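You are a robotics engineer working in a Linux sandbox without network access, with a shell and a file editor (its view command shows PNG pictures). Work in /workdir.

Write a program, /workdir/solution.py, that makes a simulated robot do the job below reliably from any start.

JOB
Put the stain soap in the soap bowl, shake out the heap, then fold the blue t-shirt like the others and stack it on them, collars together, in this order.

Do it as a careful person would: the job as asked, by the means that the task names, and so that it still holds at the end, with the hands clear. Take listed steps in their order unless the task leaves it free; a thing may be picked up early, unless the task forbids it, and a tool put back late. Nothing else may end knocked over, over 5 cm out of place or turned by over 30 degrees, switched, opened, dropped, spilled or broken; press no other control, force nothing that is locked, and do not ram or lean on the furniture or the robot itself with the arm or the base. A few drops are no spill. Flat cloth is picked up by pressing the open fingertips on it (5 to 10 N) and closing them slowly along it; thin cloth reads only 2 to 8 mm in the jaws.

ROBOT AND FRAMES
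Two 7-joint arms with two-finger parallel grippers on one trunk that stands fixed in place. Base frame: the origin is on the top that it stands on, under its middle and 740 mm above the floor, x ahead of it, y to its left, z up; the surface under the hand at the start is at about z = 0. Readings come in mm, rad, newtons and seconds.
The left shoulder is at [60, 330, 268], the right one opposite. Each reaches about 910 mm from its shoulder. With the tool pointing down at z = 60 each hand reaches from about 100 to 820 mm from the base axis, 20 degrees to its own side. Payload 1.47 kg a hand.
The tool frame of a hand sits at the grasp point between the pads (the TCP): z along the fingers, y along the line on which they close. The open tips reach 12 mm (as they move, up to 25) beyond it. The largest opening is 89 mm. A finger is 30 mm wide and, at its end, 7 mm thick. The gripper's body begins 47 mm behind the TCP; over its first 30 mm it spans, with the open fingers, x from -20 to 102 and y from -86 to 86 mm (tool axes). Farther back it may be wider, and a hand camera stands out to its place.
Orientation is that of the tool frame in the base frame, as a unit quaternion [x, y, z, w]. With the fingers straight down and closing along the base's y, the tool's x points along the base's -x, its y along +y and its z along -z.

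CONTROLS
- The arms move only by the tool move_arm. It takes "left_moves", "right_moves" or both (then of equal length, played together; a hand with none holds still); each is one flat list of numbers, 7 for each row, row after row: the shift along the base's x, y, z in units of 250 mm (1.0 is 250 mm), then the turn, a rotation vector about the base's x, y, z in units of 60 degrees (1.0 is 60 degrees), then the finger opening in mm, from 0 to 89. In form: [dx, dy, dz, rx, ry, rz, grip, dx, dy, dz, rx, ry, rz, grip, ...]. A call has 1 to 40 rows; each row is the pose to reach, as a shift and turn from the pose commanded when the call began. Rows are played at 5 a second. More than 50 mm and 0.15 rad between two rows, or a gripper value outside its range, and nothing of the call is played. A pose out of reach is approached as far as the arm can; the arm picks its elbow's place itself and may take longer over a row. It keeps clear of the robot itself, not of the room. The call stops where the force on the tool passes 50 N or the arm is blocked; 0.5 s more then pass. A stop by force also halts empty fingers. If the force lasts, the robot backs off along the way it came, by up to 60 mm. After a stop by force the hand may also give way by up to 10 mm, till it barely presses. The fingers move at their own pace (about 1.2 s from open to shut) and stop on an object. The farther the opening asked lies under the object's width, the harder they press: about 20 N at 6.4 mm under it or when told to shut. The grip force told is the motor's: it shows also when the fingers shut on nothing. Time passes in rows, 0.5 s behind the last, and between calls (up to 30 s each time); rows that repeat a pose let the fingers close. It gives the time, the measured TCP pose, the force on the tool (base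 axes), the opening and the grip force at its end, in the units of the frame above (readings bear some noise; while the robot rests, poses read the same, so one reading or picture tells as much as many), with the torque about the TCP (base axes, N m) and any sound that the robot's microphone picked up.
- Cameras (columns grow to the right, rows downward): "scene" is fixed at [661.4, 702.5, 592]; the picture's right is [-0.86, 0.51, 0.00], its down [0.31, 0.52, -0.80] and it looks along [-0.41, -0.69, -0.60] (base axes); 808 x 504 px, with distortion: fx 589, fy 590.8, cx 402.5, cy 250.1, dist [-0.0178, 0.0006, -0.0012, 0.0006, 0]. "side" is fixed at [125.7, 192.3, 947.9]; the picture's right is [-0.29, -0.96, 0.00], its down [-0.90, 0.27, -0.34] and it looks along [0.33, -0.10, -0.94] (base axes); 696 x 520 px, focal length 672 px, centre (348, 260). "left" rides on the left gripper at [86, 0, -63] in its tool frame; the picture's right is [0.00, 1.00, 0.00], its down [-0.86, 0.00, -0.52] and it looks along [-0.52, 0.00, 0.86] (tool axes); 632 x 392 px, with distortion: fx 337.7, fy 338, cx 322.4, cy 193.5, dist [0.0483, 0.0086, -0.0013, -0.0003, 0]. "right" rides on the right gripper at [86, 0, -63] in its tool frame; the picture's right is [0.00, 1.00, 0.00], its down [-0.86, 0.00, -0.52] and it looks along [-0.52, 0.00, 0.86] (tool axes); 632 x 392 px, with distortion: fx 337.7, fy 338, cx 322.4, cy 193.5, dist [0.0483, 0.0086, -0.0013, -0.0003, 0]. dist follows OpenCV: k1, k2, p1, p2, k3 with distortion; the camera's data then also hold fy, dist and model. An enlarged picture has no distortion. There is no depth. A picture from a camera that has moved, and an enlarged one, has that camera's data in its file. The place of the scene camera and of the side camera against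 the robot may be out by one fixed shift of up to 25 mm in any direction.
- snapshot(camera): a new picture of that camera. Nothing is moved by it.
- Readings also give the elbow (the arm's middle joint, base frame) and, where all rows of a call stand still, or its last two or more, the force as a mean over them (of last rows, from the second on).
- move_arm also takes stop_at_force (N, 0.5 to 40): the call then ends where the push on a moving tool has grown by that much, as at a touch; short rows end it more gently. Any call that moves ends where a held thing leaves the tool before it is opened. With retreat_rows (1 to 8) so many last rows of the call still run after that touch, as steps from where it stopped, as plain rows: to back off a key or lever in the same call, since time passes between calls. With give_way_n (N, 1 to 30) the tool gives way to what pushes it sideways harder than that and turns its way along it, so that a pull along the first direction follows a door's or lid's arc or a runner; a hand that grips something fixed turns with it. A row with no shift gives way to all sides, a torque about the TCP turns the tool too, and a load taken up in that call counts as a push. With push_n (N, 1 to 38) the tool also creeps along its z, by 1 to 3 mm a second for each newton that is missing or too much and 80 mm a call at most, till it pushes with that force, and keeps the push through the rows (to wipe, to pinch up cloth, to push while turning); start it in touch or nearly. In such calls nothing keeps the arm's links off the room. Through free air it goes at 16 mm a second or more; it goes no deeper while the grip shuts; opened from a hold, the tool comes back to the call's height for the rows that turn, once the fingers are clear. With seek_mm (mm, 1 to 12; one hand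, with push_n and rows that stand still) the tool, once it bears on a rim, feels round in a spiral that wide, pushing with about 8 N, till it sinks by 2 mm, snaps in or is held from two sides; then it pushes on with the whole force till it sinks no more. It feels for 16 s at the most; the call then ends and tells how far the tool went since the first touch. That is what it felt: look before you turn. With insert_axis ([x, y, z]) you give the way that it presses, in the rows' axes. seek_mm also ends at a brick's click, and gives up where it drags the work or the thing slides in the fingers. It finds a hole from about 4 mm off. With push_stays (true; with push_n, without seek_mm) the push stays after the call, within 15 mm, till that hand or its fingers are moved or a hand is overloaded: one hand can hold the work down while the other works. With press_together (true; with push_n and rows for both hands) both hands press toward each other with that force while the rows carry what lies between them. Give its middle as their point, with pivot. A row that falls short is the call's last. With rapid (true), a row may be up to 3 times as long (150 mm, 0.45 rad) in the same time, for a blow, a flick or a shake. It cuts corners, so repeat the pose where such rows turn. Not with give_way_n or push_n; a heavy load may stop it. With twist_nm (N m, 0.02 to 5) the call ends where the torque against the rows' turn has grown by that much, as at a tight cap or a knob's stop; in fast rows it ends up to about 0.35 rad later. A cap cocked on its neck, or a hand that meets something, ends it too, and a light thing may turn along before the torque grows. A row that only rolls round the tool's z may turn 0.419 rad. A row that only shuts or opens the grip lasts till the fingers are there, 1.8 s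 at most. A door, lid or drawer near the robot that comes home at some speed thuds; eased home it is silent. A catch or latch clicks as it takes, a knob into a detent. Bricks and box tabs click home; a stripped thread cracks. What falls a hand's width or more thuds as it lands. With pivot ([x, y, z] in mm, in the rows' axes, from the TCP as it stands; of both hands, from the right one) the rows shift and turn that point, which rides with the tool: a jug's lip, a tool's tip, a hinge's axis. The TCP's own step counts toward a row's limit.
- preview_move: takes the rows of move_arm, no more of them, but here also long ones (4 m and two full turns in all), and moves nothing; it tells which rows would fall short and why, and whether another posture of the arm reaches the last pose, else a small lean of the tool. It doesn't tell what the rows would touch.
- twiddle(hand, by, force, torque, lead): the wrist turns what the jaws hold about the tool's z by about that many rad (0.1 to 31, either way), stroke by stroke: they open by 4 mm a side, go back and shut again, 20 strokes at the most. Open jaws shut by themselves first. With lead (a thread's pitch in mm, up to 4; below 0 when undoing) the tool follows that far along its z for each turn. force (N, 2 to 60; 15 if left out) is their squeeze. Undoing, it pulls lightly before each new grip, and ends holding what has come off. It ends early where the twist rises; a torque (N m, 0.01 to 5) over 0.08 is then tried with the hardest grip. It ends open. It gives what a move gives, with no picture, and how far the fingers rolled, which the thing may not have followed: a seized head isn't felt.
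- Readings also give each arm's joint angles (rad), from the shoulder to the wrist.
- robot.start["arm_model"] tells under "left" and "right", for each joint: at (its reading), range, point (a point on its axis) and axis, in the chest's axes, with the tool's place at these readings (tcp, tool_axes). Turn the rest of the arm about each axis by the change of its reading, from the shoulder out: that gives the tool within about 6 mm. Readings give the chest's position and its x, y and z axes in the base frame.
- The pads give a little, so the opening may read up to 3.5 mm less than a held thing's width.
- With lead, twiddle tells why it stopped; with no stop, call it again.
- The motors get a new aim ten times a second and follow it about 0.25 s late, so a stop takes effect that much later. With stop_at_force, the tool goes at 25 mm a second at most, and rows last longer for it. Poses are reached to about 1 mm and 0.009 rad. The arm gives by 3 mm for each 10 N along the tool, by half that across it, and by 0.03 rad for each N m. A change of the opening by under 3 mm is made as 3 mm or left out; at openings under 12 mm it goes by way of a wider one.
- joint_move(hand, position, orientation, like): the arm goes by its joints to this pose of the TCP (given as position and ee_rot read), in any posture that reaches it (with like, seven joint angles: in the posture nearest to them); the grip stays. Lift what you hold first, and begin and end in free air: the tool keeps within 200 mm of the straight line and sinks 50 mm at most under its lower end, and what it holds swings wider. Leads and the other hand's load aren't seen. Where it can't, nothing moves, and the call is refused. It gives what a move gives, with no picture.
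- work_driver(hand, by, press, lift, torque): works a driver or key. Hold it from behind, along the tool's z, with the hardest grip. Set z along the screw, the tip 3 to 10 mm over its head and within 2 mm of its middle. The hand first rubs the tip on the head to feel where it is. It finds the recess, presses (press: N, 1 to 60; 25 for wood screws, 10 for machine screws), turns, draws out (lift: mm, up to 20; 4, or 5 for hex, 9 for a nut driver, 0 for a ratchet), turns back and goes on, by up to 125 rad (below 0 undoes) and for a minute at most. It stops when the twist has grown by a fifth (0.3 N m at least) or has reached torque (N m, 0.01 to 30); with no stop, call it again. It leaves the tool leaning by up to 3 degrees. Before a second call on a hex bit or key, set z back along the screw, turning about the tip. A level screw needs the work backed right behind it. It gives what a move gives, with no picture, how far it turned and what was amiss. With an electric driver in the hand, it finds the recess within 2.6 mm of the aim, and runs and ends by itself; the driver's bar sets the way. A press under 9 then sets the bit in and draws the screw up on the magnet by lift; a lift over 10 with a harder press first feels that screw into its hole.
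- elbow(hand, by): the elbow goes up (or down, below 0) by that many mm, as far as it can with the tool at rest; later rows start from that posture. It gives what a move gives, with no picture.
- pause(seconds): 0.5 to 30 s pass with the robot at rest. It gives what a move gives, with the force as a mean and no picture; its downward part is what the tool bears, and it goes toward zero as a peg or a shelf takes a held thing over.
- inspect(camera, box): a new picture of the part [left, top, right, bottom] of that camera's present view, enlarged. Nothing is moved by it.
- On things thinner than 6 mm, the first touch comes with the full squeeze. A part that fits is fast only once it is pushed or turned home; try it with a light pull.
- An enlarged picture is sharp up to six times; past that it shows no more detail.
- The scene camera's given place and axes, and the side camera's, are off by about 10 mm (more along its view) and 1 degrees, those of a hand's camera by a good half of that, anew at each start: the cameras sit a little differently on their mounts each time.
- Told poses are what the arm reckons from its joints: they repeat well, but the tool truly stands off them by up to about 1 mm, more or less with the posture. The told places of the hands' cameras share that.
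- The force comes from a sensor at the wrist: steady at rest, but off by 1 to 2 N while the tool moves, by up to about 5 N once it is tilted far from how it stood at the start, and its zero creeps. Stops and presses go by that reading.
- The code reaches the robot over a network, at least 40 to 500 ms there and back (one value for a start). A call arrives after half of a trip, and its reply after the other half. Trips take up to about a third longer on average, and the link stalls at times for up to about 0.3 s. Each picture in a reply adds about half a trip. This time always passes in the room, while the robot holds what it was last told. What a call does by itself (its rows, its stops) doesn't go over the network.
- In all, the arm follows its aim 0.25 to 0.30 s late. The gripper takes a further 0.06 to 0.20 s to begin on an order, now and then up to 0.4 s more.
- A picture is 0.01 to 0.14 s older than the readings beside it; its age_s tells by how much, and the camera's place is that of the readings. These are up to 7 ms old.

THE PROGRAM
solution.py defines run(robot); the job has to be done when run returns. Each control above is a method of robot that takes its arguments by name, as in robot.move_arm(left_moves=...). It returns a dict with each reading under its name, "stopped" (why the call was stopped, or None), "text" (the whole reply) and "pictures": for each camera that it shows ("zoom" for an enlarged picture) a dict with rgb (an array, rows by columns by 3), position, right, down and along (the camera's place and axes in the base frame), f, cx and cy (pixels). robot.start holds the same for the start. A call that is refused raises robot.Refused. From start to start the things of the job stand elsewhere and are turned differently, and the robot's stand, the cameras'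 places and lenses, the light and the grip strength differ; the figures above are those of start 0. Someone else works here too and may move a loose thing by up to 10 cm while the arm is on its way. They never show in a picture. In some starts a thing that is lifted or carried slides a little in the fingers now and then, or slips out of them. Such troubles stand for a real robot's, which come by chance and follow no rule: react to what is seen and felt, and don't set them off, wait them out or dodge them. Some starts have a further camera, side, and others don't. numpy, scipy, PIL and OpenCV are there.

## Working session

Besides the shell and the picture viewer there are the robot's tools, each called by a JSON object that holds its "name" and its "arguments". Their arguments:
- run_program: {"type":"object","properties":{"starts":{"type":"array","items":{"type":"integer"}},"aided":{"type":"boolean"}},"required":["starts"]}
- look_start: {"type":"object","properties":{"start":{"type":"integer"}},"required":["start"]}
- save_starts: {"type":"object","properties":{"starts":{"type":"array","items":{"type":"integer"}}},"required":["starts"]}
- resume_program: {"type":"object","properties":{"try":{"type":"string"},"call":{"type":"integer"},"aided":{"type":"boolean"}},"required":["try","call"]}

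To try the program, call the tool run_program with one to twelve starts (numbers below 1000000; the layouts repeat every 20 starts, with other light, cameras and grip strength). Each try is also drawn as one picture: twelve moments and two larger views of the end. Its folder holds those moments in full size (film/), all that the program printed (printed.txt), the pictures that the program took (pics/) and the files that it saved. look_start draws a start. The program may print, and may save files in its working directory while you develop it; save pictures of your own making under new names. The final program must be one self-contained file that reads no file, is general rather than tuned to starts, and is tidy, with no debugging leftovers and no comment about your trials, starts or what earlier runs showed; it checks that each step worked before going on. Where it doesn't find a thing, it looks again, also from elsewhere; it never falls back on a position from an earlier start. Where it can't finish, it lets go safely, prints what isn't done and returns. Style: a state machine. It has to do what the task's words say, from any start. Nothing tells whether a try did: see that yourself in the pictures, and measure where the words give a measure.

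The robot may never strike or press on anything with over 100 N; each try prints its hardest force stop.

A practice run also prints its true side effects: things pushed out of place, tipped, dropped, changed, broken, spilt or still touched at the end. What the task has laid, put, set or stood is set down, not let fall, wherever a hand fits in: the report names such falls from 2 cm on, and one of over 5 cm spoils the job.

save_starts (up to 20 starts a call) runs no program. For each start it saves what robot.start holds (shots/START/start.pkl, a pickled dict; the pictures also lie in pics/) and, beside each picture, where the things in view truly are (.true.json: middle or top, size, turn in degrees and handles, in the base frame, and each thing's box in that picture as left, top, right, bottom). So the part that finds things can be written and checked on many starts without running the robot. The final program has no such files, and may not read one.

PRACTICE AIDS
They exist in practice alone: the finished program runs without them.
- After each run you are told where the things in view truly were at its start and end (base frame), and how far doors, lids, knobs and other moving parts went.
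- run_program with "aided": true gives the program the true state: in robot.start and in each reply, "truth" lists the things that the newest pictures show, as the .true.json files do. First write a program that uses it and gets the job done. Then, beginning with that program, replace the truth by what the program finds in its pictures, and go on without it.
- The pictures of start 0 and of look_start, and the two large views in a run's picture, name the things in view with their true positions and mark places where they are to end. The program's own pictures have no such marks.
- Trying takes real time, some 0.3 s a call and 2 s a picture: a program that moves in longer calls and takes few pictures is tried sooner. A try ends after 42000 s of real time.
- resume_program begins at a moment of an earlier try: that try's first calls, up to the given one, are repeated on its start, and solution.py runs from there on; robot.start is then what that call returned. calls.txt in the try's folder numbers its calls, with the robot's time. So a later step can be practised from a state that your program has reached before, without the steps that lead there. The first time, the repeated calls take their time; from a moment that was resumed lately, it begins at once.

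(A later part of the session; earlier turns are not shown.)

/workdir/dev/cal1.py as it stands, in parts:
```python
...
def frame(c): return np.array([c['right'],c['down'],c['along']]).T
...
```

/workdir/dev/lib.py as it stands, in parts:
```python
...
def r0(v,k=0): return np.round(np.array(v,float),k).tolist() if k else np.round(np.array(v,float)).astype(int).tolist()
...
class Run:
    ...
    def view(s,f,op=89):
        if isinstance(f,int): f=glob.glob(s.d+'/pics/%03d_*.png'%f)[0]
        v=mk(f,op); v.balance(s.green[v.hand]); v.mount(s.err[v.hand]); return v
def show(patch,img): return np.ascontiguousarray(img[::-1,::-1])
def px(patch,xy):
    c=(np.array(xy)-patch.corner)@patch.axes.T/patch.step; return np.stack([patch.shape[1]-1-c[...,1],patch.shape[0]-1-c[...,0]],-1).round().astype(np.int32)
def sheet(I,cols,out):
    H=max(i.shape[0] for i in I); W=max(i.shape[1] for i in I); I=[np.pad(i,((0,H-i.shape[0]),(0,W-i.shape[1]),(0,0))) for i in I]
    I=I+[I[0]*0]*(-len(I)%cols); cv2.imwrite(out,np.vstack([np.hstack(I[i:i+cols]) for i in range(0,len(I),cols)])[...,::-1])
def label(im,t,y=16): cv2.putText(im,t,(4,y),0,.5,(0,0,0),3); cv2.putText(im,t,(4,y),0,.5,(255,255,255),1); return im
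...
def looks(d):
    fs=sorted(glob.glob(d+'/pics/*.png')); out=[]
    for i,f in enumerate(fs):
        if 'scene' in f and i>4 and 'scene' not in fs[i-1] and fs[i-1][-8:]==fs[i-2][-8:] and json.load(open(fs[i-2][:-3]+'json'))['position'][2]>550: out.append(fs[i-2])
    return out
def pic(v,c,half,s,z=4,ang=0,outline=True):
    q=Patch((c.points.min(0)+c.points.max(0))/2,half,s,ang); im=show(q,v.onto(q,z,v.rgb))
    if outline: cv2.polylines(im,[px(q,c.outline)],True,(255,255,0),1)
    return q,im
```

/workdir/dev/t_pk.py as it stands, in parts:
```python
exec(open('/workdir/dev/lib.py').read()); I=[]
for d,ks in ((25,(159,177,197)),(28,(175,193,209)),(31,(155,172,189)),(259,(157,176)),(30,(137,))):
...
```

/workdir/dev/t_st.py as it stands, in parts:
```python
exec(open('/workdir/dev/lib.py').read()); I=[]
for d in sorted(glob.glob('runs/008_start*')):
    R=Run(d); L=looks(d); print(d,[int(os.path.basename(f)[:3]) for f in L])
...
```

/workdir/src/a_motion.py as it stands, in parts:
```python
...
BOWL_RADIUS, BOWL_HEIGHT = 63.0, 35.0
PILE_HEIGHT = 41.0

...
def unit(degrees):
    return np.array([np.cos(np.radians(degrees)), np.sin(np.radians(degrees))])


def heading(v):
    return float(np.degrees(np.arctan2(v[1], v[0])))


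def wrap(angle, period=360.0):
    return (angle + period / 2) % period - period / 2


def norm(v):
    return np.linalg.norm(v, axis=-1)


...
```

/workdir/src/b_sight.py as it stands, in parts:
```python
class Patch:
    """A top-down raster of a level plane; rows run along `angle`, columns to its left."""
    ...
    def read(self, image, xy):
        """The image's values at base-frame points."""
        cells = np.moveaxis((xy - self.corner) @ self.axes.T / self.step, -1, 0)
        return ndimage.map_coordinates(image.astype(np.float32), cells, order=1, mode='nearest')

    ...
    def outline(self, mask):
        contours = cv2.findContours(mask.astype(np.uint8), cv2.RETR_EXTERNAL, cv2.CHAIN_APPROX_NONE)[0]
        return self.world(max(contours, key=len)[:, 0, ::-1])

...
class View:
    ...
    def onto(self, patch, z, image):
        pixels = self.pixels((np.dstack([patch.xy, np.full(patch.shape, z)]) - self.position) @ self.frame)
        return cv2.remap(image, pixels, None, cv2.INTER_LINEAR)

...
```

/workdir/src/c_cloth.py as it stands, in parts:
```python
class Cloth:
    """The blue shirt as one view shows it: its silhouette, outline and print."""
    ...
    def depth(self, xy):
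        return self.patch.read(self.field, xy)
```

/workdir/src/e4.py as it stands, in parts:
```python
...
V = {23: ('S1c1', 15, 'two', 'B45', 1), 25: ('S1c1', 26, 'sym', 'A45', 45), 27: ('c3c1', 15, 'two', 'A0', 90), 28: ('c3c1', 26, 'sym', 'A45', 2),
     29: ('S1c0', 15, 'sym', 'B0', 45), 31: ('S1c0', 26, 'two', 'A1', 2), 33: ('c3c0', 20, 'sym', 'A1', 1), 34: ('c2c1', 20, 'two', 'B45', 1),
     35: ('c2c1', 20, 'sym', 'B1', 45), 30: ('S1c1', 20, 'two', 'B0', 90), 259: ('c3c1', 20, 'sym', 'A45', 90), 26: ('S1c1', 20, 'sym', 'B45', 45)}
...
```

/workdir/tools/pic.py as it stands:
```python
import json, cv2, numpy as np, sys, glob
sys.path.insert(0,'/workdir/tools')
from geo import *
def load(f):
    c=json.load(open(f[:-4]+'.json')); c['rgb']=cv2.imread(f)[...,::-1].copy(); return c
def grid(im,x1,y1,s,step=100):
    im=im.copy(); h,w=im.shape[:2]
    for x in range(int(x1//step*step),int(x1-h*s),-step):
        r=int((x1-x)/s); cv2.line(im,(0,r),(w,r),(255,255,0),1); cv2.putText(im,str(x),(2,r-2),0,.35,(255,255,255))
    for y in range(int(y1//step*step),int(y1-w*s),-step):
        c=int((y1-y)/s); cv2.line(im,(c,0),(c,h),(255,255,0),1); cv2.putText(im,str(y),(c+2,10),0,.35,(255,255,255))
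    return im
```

View /workdir/view/m.jpg

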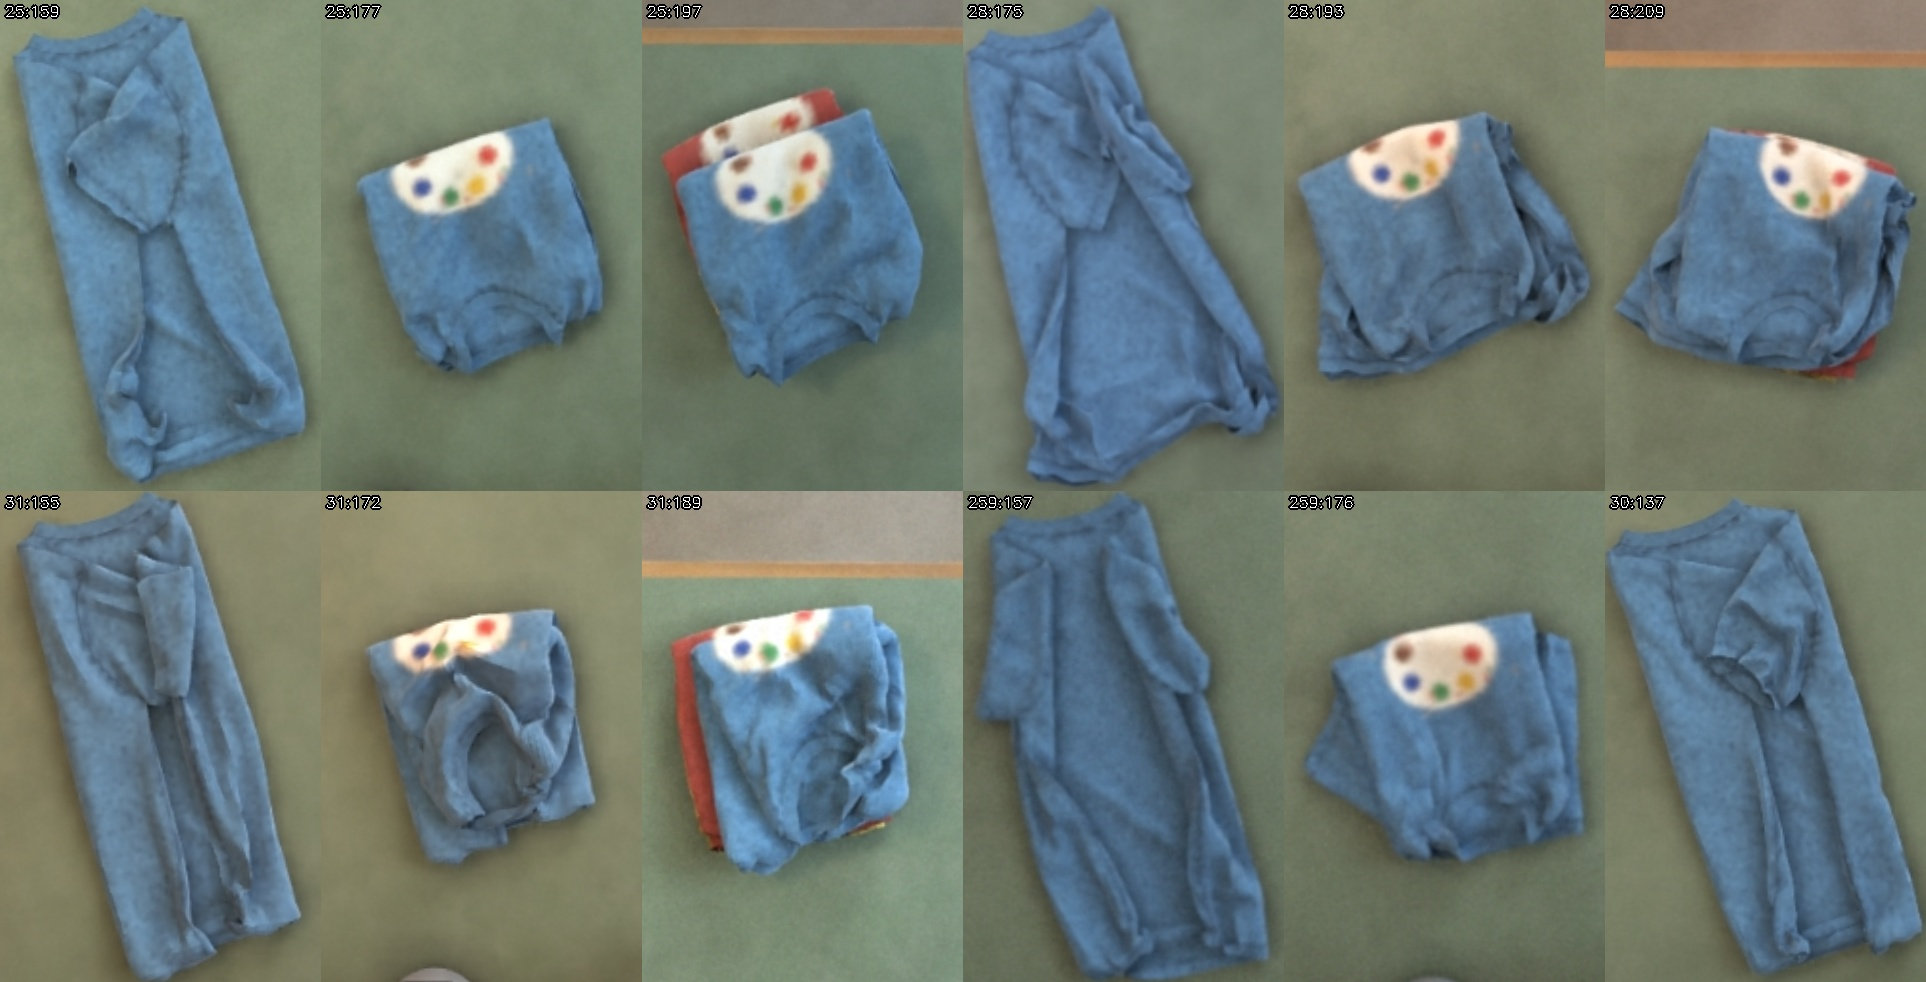

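```bash
cd /workdir && for n in 31 35; do sed -n 19,50p runs/008_start$n/log.txt | grep -v "joint_move" | cut -c1-200 | sed 's/{.own_c.*//; s/| q.*//' | head -16; python3 - <<E
import json,glob
for f in sorted(glob.glob('runs/008_start$n/truth_0[0-5]*.json')):
    T={t['name']:t for t in json.load(open(f))}; print(f[-8:-5],T.get('stain soap',{}).get('centre'),end='; ')
print()
E
done; cat runs/008_start31/printed.txt | head; grep -h "stopped\|left the\|slip" runs/00*/log.txt | grep -v "force on\|the push\|the force" | sed 's/| q.*//' | cut -c1-300 | head
```

```text
soap right 2.4193150997161865
19 move_arm t 26.0 real 4 1  R [326, -370, 384] 70.0 [0.3, 0.1, 0.4]   
21 snapshot t 0.0 real 1 right 
22 move_arm t 29.2 real 4 4  R [500, -306, 28] 70.0 [0.0, -0.2, -0.1]   
23 move_arm t 30.6 real 6 1  R [499, -306, 29] 44.8 [-0.3, 0.2, 0.2]   
24 move_arm t 32.1 real 7 20  R [499, -306, 191] 36.0 [0.0, 0.0, 0.4] stopped in row 4 (right hand): the held thing left the tool; the commanded pose is now the measured one  
soap trouble stopped in row 4 (right hand): the held thing left the tool; the commanded pose is now the measured one
25 move_arm t 33.5 real 4 1  R [499, -306, 190] 70.0 [0.1, -0.1, 0.2]   
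26 move_arm t 34.7 real 4 3  R [499, -306, 311] 70.0 [0.0, 0.1, 0.1]   
27 snapshot t 0.0 real 1 right 
29 move_arm t 37.3 real 4 1  L [326, 370, 384] 88.8 [0.0, 0.1, 0.0]   
31 snapshot t 0.0 real 1 left 
32 move_arm t 41.3 real 5 4 {'rapid': True} L [388, 140, 560] 88.8 [-0.1, 0.4, 0.1]   
33 snapshot t 0.0 real 1 left 
34 snapshot t 0.0 real 2 scene 
soap right 2.4193150997161865
001 [499.0, -306.0, 13.0]; 002 [499.0, -306.0, 13.0]; 006 [499.0, -306.0, 13.0]; 008 [499.0, -306.0, 13.0]; 010 [499.0, -306.0, 13.0]; 013 [499.0, -306.0, 13.0]; 015 [499.0, -306.0, 13.0]; 017 [499.0, -306.0, 13.0]; 021 [499.0, -306.0, 13.0]; 027 [501.0, -309.0, 13.0]; 031 [501.0, -309.0, 13.0]; 033 [501.0, -309.0, 13.0]; 034 [501.0, -309.0, 13.0]; 038 [501.0, -309.0, 13.0]; 044 [265.0, 271.0, 18.0]; 048 [265.0, 271.0, 18.0]; 050 [265.0, 271.0, 18.0]; 051 [265.0, 271.0, 18.0]; 055 [265.0, 271.0, 18.0]; 057 [265.0, 271.0, 18.0]; 058 [265.0, 271.0, 18.0]; 
soap right 1.8946331305482147
19 move_arm t 30.9 real 5 1  R [326, -370, 384] 70.0 [0.2, 0.0, 0.0]   
21 snapshot t 0.0 real 2 right 
22 move_arm t 34.7 real 5 4  R [501, -285, 28] 70.0 [0.4, 0.2, 0.2]   
23 move_arm t 36.3 real 6 1  R [501, -285, 28] 36.0 [0.1, 0.0, 0.0]   
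24 move_arm t 40.7 real 14 20  R [160, 181, 173] 36.0 [0.1, -0.1, 0.2]  ['right hand out of reach, approached as far as the arm can: row 18 (row 18: the arm would meet the other arm; short by 45.0 mm 
soap trouble a move fell short
25 move_arm t 42.2 real 5 1  R [160, 181, 172] 70.0 [0.0, -0.2, -0.1]   
26 move_arm t 43.5 real 3 3  R [160, 181, 292] 70.0 [-0.4, -0.4, -0.5]   
27 snapshot t 0.0 real 2 right 
29 move_arm t 47.8 real 4 1  L [326, 369, 384] 88.8 [-0.2, 0.0, 0.1]   
31 snapshot t 0.0 real 2 left 
32 move_arm t 52.1 real 4 4 {'rapid': True} L [388, 140, 561] 88.8 [-0.4, -0.2, -0.1]   
33 snapshot t 0.0 real 2 left 
34 snapshot t 0.0 real 2 scene 
soap right 3.0
001 [501.0, -285.0, 13.0]; 002 [501.0, -285.0, 13.0]; 006 [501.0, -285.0, 13.0]; 008 [501.0, -285.0, 13.0]; 010 [501.0, -285.0, 13.0]; 013 [501.0, -285.0, 13.0]; 015 [501.0, -285.0, 13.0]; 017 [501.0, -285.0, 13.0]; 021 [501.0, -285.0, 13.0]; 027 [567.0, -269.0, 13.0]; 031 [567.0, -269.0, 13.0]; 033 [567.0, -269.0, 13.0]; 034 [567.0, -269.0, 13.0]; 038 [567.0, -269.0, 13.0]; 044 [160.0, 184.0, 18.0]; 048 [160.0, 184.0, 18.0]; 050 [160.0, 184.0, 18.0]; 051 [160.0, 184.0, 18.0]; 054 [160.0, 184.0, 18.0]; 056 [160.0, 184.0, 18.0]; 057 [160.0, 184.0, 18.0]; 
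8 move8 SHORT left 49 0.72 t 24.7 real 8 L [466.0, 162.0, 106.0] 0.0 [0.1, 0.1, 0.2] R [336.0, 313.0, 200.0] 45.1 [-0.3, 0.1, -0.3] stopped in row 5 (left hand): the arm was blocked; the commanded pose is now the measured one
12 move9 SHORT left 548 1.28 SHORT right 674 1.22 t 28.1 real 3 L [466.0, 162.0, 105.0] 0.0 [0.5, -0.2, 0.1] R [351.0, 291.0, 197.0] 16.1 [-0.3, 0.3, 0.2] stopped in row 1 (left hand): the arm was blocked (forearm on something outside); the commanded pose is now the measured one
14 move7 SHORT left 12 0.02 SHORT right 13 0.01 t 29.2 real 5 L [470.0, 160.0, 94.0] 0.0 [0.1, -0.5, -0.1] R [351.0, 293.0, 184.0] 0.0 [-0.3, 0.8, -0.2] stopped in row 2 (left hand): the arm was blocked (forearm on something outside); the commanded pose is now the measured one
26 move5 SHORT left 394 1.52 t 53.2 real 9 L [414.0, 321.0, 409.0] 88.8 [0.3, -0.4, 0.1] R [448.0, -67.0, 799.0] 0.0 [-0.4, 0.1, -0.1] stopped in row 3 (left hand): the arm was blocked (forearm on something outside); the commanded pose is now the measured one
14 move7 SHORT left 5 0.01 SHORT right 11 0.04 t 29.6 real 7 L [466.0, 160.0, 108.0] 0.0 [0.5, -2.2, 6.2] R [337.0, 312.0, 208.0] 0.0 [-4.4, 3.1, 6.5] stopped in row 2 (left hand): the arm was blocked (forearm on something outside); the commanded pose is now the measured one
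17 move22 SHORT left 246 0.44 SHORT right 490 0.02 t 31.2 real 7 L [470.0, 167.0, 110.0] 0.0 [-0.1, -0.1, -0.2] R [341.0, 307.0, 196.0] 0.0 [-0.2, 0.2, 0.0] stopped in row 2 (left hand): the arm was blocked (forearm on something outside); the commanded pose is now the measured one
19 move6 SHORT left 469 0.74 SHORT right 695 0.55 t 34.9 real 5 L [471.0, 169.0, 154.0] 59.5 [-0.5, 0.1, -0.1] R [340.0, 305.0, 227.0] 60.2 [0.0, 0.2, 0.1] stopped in row 1 (left hand): the arm was blocked (forearm on something outside); the commanded pose is now the measured one
19 move6 SHORT left 260 0.39 SHORT right 674 0.52 t 33.2 real 3 L [472.0, 216.0, 369.0] 74.2 [-0.1, -0.1, -0.1] R [351.0, 291.0, 249.0] 71.0 [-0.3, 0.1, -0.1] stopped in row 1 (left hand): the arm was blocked (arm near the other arm); the commanded pose is now the measured one
14 move7 SHORT left 34 0.01 SHORT right 34 0.01 t 29.3 real 7 L [464.0, 168.0, 87.0] 0.0 [-0.1, 0.1, -0.5] R [337.0, 311.0, 167.0] 0.0 [-0.8, -0.5, -2.5] stopped in row 2 (left hand): the arm was blocked (forearm on something outside); the commanded pose is now the measured one
17 move23 SHORT left 254 0.44 SHORT right 534 0.02 t 30.6 real 7 L [464.0, 168.0, 87.0] 0.0 [0.0, 0.2, -0.1] R [338.0, 312.0, 169.0] 0.0 [-0.4, -0.1, 0.3] stopped in row 1 (left hand): the arm was blocked (forearm on something outside); the commanded pose is now the measured one
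```

```bash
cd /workdir && cat >> src/c_cloth.py <<'E'

    def tips(self):
        """Pairs of protruding points with their outward headings, the most promising pair first."""
        smooth = ndimage.gaussian_filter(self.mask.astype(np.float32), 14 / self.patch.step)
        sharp = 1 - 2 * self.patch.read(smooth, self.outline)
        peaks = np.flatnonzero((sharp == ndimage.maximum_filter1d(sharp, 25, mode='wrap')) & (sharp > .08))
        tips = []
        for k in peaks:
            point = self.outline[k]
            tips.append((point, heading(point - self.points[norm(self.points - point) < 35].mean(0)), sharp[k]))
        worth = lambda a, b: min(norm(a[0] - b[0]), 420) + 300 * max(a[2], b[2]) + 60 * min(a[2], b[2])
        return [(a[:2], b[:2]) for a, b in sorted(itertools.combinations(tips, 2), key=lambda pair: -worth(*pair))]

    def farthest(self, direction, among):
        """The outline's farthest point in a direction, among some of its points."""
        points = self.outline[among] if np.any(among) else self.outline
        reach = points @ direction
        return points[reach > reach.max() - 2].mean(0)

    def body(self):
        """The hem with both side seams, as a Box centred on the hem and heading for the collar; or None."""
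        hem = [(0, y) for y in np.linspace(-.8, .8, 11)]
        marks = np.array(hem + [(x, side) for side in (1, -1) for x in np.linspace(40, 180, 8)])

        def misfit(x):
            return np.r_[self.depth(x[:2] + (marks * [1, x[3] / 2]) @ [unit(x[2]), unit(x[2] + 90)]), (x[3] - HEM) / 8]

        corners = cv2.approxPolyDP(cv2.convexHull(self.outline.astype(np.float32)), 4, True)[:, 0].astype(float)
        guesses = []
        for a, b in itertools.permutations(corners, 2):
            angle = heading(a - b) - 90
            if 270 < norm(a - b) < 390 and (self.centre - a) @ unit(angle) > 80:
                guesses.append(np.r_[(a + b) / 2, angle, HEM])
        fits = [least_squares(misfit, x, loss='soft_l1', f_scale=4, x_scale=[4, 4, 1, 4], diff_step=None, max_nfev=30).x
                for x in sorted(guesses, key=lambda x: abs(misfit(x)).mean())[:4]]
        for x in sorted(fits, key=lambda x: abs(misfit(x)).mean())[:1]:
            body = Box(x[:2], x[2], 0, x[3])
            body.misfit = abs(misfit(x)).mean()
            shown = body.local(self.patch.xy[self.motif])
            body.face_up = len(shown) * self.patch.step ** 2 > 600
            in_place = not body.face_up or ((abs(shown[:, 0] - 260) < 95) & (abs(shown[:, 1]) < 90)).mean() > .8
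            if body.misfit < 9 and abs(x[3] - HEM) < 35 and in_place:
                return body
        return None

    def corner(self, frame, along, across, reach=70):
        """The outline's corner near the frame's point (along, across), with `along` 0 at the hem."""
        outward = np.array([-1 if along < 100 else 1, np.sign(across)]) @ frame.axes / np.sqrt(2)
        return self.farthest(outward, norm(self.outline - frame.point(along, across)) < reach)

    def neck(self, frame):
        """The middle between the collar's two points."""
        local = frame.local(self.outline)
        return np.mean([self.farthest(frame.axes[0], abs(local[:, 1] - 60 * side) < 35) for side in (1, -1)], 0)

    def sleeve(self, frame, side):
        local = frame.local(self.outline)
        return self.farthest(np.array([.3, side]) @ frame.axes, local[:, 0] > 290)

    def edges(self, frame, stations):
        """How far the cloth reaches to the left and to the right of the frame's axis at each station."""
        local = frame.local(self.points)
        rows = [local[abs(local[:, 0] - x) < 6, 1] for x in stations]
        return {side: np.array([(side * row).max(initial=0) + 1 for row in rows]) for side in (1, -1)}
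E
sed -i 's/^PILE_HEIGHT = 41.0/PILE_HEIGHT = 41.0\nHEM = 345.0                     # the t-shirt is about this wide/' src/a_motion.py
cat > dev/t_st2.py <<'E'
exec(open('/workdir/dev/lib.py').read()); I=[]; Hp=[]
for d in sorted(glob.glob('runs/008_start*')):
    R=Run(d); L=looks(d); flat=False
    for f in L:
        v=R.view(f); c=Cloth(v,R.table); name='%s:%s'%(d.split('start')[1],os.path.basename(f)[:3])
        if flat: break
        t=time.time(); b=c.body(); t=time.time()-t
        if c.area<50000:
            q,im=pic(v,c,150,1.3); P=c.tips()
            for k,pr in enumerate(P[:2]):
                for p,a in pr: cv2.line(im,px(q,p),px(q,p+18*unit(a)),(255,0,0) if k==0 else (255,255,255),2 if k==0 else 1)
            Hp.append(label(im,name)); continue
        q,im=pic(v,c,(290,310),2.7,outline=False)
        if b:
            cv2.polylines(im,[px(q,[b.point(200,b.width/2),b.point(0,b.width/2),b.point(0,-b.width/2),b.point(200,-b.width/2)])],False,(255,255,0),1)
            pts=[c.corner(b,0,s*b.width/2) for s in(1,-1)]; s=''
            if not b.face_up:
                flat=True; pts+=[c.neck(b),c.sleeve(b,1),c.sleeve(b,-1)]; e=c.edges(b,[40,120,200]); s=str(r0(e[1]))+str(r0(e[-1]))
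            for p in pts: cv2.circle(im,px(q,p),3,(255,0,0),-1)
            print(name,'misfit %.1f w %.0f'%(b.misfit,b.width),b.face_up,r0(b.local(np.array(pts))),s,'%.2fs'%t)
        else:
            for p,a in c.tips()[0]: cv2.line(im,px(q,p),px(q,p+30*unit(a)),(255,0,0),2)
        I.append(label(im,name))
sheet(Hp[:16]+I,8,'view/m.jpg')
E
python3 dev/t_st2.py
```

```text
23:075 misfit 1.1 w 352 True [[7, 179], [6, -171]]  0.03s
23:100 misfit 1.1 w 343 False [[9, 149], [17, -170], [490, -1], [370, 262], [396, -232]] [171, 174, 173][175, 173, 176] 0.05s
25:074 misfit 1.0 w 355 True [[5, 173], [5, -173]]  0.03s
25:099 misfit 1.0 w 354 False [[8, 176], [5, -173], [453, -1], [337, 270], [335, -265]] [174, 178, 180][177, 178, 179] 0.04s
259:072 misfit 1.4 w 349 True [[3, 166], [0, -174]]  0.02s
259:098 misfit 1.1 w 354 False [[-4, 169], [-2, -164], [470, 1], [386, 209], [384, -200]] [177, 178, 178][175, 178, 179] 0.05s
26:072 misfit 1.3 w 343 True [[9, 171], [6, -165]]  0.03s
26:099 misfit 3.3 w 344 False [[4, 160], [-6, -162], [467, 1], [355, 195], [344, -266]] [170, 174, 173][171, 172, 176] 0.03s
28:124 misfit 2.5 w 339 False [[17, 156], [0, -147], [443, -3], [324, 251], [331, -188]] [166, 171, 173][165, 171, 175] 0.03s
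29:074 misfit 1.6 w 350 True [[4, 175], [8, -167]]  0.03s
29:099 misfit 0.7 w 349 False [[4, 155], [13, -163], [485, -5], [367, 266], [396, -228]] [173, 176, 177][173, 175, 178] 0.04s
30:073 misfit 1.2 w 353 True [[8, 175], [6, -168]]  0.04s
30:098 misfit 0.8 w 351 False [[3, 162], [6, -174], [461, 6], [335, 269], [327, -228]] [172, 177, 179][175, 176, 178] 0.05s
31:092 misfit 1.1 w 351 True [[9, 174], [7, -169]]  0.05s
31:117 misfit 1.0 w 351 False [[10, 175], [4, -166], [452, -1], [333, 266], [366, -224]] [175, 177, 177][176, 177, 178] 0.04s
33:102 misfit 0.9 w 358 True [[8, 179], [4, -177]]  0.04s
33:127 misfit 1.7 w 348 False [[-1, 167], [1, -172], [466, -7], [352, 258], [366, -242]] [174, 176, 175][169, 176, 180] 0.04s
34:074 misfit 7.2 w 357 False [[-13, 154], [25, -216], [315, 3], [294, 98], [296, -80]] [173, 182, 179][220, 181, 132] 0.03s
35:121 misfit 1.3 w 355 True [[8, 177], [6, -175]]  0.03s
35:145 misfit 0.9 w 349 False [[13, 162], [14, -157], [487, 0], [392, 235], [400, -222]] [174, 177, 177][172, 176, 176] 0.04s
```

View /workdir/view/m.jpg

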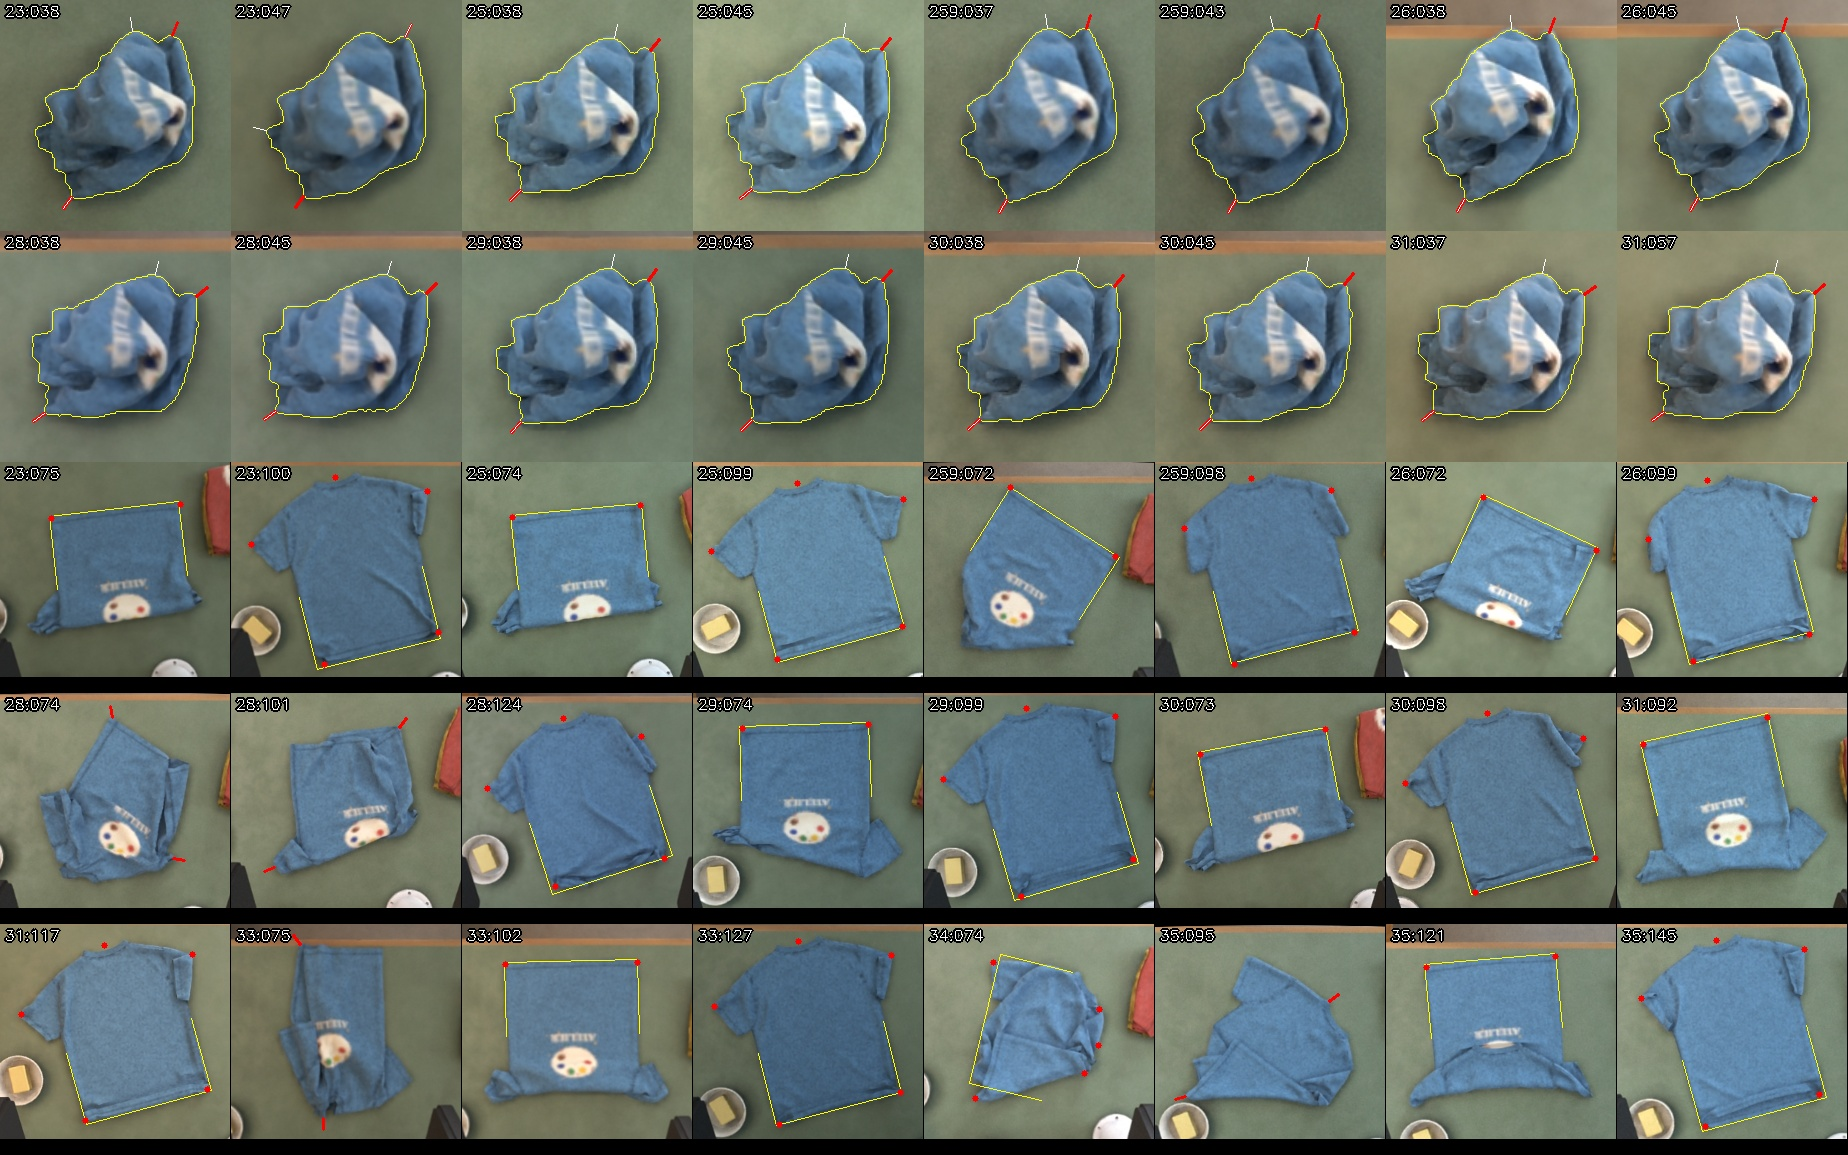

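```bash
cd /workdir && sed -i 's/body.misfit < 9 and/body.misfit < 4.5 and/; s/, diff_step=None//' src/c_cloth.py && cat > dev/t_heap.py <<'E'
exec(open('/workdir/dev/lib.py').read())
for d in sorted(glob.glob('runs/008_start*')):
    R=Run(d); L=looks(d)
    if not L: continue
    b=[t for t in json.load(open(d+'/truth_006.json')) if 'blue' in t['name']][0]; F=Box(b['centre'][:2],heading(np.array(b['neck'][:2])-b['centre'][:2]),0,0)
    c=Cloth(R.view(L[0]),R.table); print(d[-3:],round(F.angle),round(c.area),[[r0(F.local(p))+[round(wrap(a-F.angle))] for p,a in pr] for pr in c.tips()[:3]])
print(r0(F.local(np.array(b['own_corners'])[:,:2])))
for i in range(20):
    for f in glob.glob(f'shots/{i}/pics/*.true.json'):
        b=[t for t in json.load(open(f))['things'] if 'blue' in t['name']]
        if b: print(i,round(heading(np.array(b[0]['neck'][:2])-b[0]['centre'][:2]))%360,end='; '); break
E
python3 dev/t_heap.py; grep -h "red\|yellow\|bowl" runs/003_start12/printed.txt | head -5
```

```text
t23 151 30932 [[[-130, 4, -172], [118, -9, -7]], [[-110, -45, -142], [118, -9, -7]], [[-130, 4, -172], [63, -92, -73]]]
t25 141 30832 [[[-128, 10, -179], [120, -8, -7]], [[-111, -37, -154], [120, -8, -7]], [[-128, 10, -179], [65, -93, -74]]]
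259 159 30716 [[[-127, 8, -177], [119, -9, -8]], [[-109, -38, -152], [119, -9, -8]], [[-127, 8, -177], [97, -47, -25]]]
t26 158 30836 [[[-125, 8, -177], [118, -12, -10]], [[-110, -40, -155], [118, -12, -10]], [[-125, 8, -177], [63, -93, -73]]]
t28 132 30664 [[[-132, 12, 178], [117, -7, -4]], [[-110, -45, -145], [117, -7, -4]], [[-132, 12, 178], [95, -44, -25]]]
t29 142 30768 [[[-129, 8, -177], [119, -9, -7]], [[-112, -40, -154], [119, -9, -7]], [[-129, 8, -177], [64, -92, -73]]]
t30 139 31160 [[[-129, 10, 179], [118, -10, -6]], [[-111, -41, -154], [118, -10, -6]], [[-129, 10, 179], [63, -94, -69]]]
t31 133 30644 [[[-129, 15, 175], [118, -6, -4]], [[-109, -42, -145], [118, -6, -4]], [[-129, 15, 175], [66, -92, -72]]]
t33 166 30884 [[[-131, 12, -178], [118, -6, -5]], [[-113, -37, -150], [118, -6, -5]], [[-131, 12, -178], [65, -91, -70]]]
t34 138 30588 [[[-128, 7, -179], [119, -9, -8]], [[-108, -42, -146], [119, -9, -8]], [[-128, 7, -179], [67, -93, -69]]]
t35 165 30476 [[[-131, 11, -178], [119, -5, -4]], [[-110, -41, -145], [119, -5, -4]], [[-131, 11, -178], [94, -45, -27]]]
[[-72, -35], [-15, 18], [63, -77], [-88, 34]]
0 175; 1 168; 2 250; 3 151; 4 149; 5 141; 6 158; 7 140; 8 132; 9 142; 10 139; 11 133; 12 236; 13 166; 14 138; 15 165; 16 160; 17 134; 18 167; 19 158; grep: runs/003_start12/printed.txt: No such file or directory
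```

```bash
cd /workdir && cat > dev/t_heap.py <<'E'
exec(open('/workdir/dev/lib.py').read()); I=[]
for d in sorted(glob.glob('runs/008_start*')):
    R=Run(d); L=looks(d)
    if not L: continue
    b=[t for t in json.load(open(d+'/truth_006.json')) if 'blue' in t['name']][0]; F=Box(b['centre'][:2],heading(np.array(b['neck'][:2])-b['centre'][:2]),0,0)
    for v in (R.view(L[0]),R.view(L[1]),R.V[3],R.V[6]):
        c=Cloth(v,R.table); sm=ndimage.gaussian_filter(c.mask.astype(np.float32),4.5); sh=1-2*c.patch.read(sm,c.outline); n=len(sh)
        pk=np.flatnonzero((sh==ndimage.maximum_filter1d(sh,21,mode='wrap'))&(sh>.1)); o=[]
        for k in pk:
            l,r=[-sh[(k+s*np.arange(1,16))%n].min() for s in(1,-1)]; o.append((r0(F.local(c.outline[k])),round(sh[k]*100),round(min(l,r)*100)))
        o.sort(key=lambda a:-a[1]-1.5*a[2]); print(d[-3:],o[:3])
    if len(I)<4: v=R.V[0]; q=Patch(F.centre,150,.7,F.angle); I.append(show(q,v.onto(q,4,v.rgb)))
sheet(I,4,'view/m.jpg')
E
python3 dev/t_heap.py
```

```text
t23 [([95, -47], 21, 35), ([21, -102], 34, 16), ([-60, -65], 16, 23)]
t23 [([21, -100], 29, 24), ([96, -45], 24, 26), ([65, -92], 32, 14)]
t23 [([95, -44], 19, 31), ([64, -91], 33, 12), ([117, -6], 34, 10)]
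t23 [([-116, 2], 40, 21), ([95, -44], 18, 32), ([24, -100], 32, 15)]
t25 [([98, -44], 17, 35), ([120, -8], 37, 17), ([25, -100], 32, 17)]
t25 [([100, -43], 25, 30), ([121, -8], 35, 17), ([25, -101], 33, 16)]
t25 [([99, -42], 20, 35), ([23, -101], 35, 19), ([65, -92], 36, 17)]
t25 [([100, -41], 17, 33), ([24, -100], 34, 15), ([121, -7], 33, 13)]
259 [([21, -100], 30, 22), ([97, -47], 18, 25), ([65, -91], 29, 15)]
259 [([97, -45], 13, 30), ([24, -99], 28, 19), ([120, -9], 30, 16)]
259 [([118, -8], 35, 16), ([20, -99], 26, 21), ([64, -90], 28, 19)]
259 [([100, -47], 26, 28), ([25, -102], 30, 19), ([121, -12], 32, 17)]
t26 [([22, -99], 28, 26), ([118, -12], 34, 16), ([-125, 8], 27, 19)]
t26 [([21, -100], 36, 24), ([96, -46], 24, 29), ([118, -9], 32, 13)]
t26 [([20, -98], 26, 21), ([95, -45], 21, 23), ([-127, 9], 31, 16)]
t26 [([97, -47], 25, 28), ([21, -99], 29, 22), ([118, -10], 36, 14)]
t28 [([95, -44], 24, 32), ([22, -99], 31, 27), ([117, -7], 40, 15)]
t28 [([95, -44], 20, 30), ([118, -8], 40, 14), ([22, -99], 28, 21)]
t28 [([96, -43], 23, 31), ([64, -92], 32, 21), ([22, -100], 31, 21)]
t28 [([97, -44], 22, 33), ([25, -100], 32, 23), ([118, -9], 33, 16)]
t29 [([97, -43], 20, 35), ([22, -100], 29, 27), ([119, -9], 37, 16)]
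t29 [([23, -101], 33, 27), ([98, -45], 23, 31), ([119, -10], 35, 16)]
t29 [([22, -101], 34, 27), ([97, -44], 24, 30), ([66, -92], 32, 18)]
t29 [([96, -46], 20, 35), ([24, -100], 33, 17), ([118, -9], 32, 17)]
t30 [([118, -10], 39, 17), ([22, -100], 30, 22), ([63, -94], 35, 18)]
t30 [([96, -45], 25, 29), ([66, -92], 31, 21), ([23, -100], 31, 18)]
t30 [([96, -45], 24, 28), ([-130, 12], 30, 21), ([21, -99], 30, 19)]
t30 [([97, -45], 23, 32), ([22, -99], 33, 22), ([120, -7], 39, 16)]
t31 [([97, -44], 25, 32), ([22, -101], 34, 20), ([118, -6], 33, 14)]
t31 [([97, -41], 25, 36), ([25, -99], 32, 21), ([119, -6], 35, 12)]
t31 [([95, -41], 23, 31), ([117, -6], 32, 18), ([66, -90], 33, 13)]
t31 [([95, -38], 26, 34), ([66, -87], 33, 22), ([115, -5], 34, 12)]
t33 [([20, -100], 31, 22), ([95, -45], 16, 32), ([61, -92], 31, 14)]
t33 [([19, -99], 25, 24), ([97, -47], 19, 25), ([62, -92], 29, 15)]
t33 [([17, -98], 25, 27), ([68, -88], 24, 25), ([97, -44], 21, 25)]
t33 [([20, -100], 28, 22), ([97, -44], 14, 26), ([-58, -61], 18, 20)]
t34 [([98, -43], 24, 33), ([24, -101], 34, 17), ([67, -93], 31, 14)]
t34 [([98, -43], 18, 33), ([118, -9], 34, 17), ([67, -92], 29, 18)]
t34 [([95, -44], 20, 32), ([21, -99], 32, 14), ([-128, 4], 23, 18)]
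t34 [([97, -41], 17, 33), ([117, -7], 31, 18), ([64, -92], 35, 12)]
t35 [([20, -99], 29, 23), ([94, -45], 20, 27), ([118, -10], 32, 11)]
t35 [([20, -99], 28, 22), ([95, -46], 22, 26), ([118, -4], 30, 12)]
t35 [([20, -98], 28, 24), ([95, -42], 17, 29), ([117, -9], 33, 15)]
t35 [([121, -5], 35, 17), ([23, -100], 32, 19), ([97, -45], 16, 28)]
```

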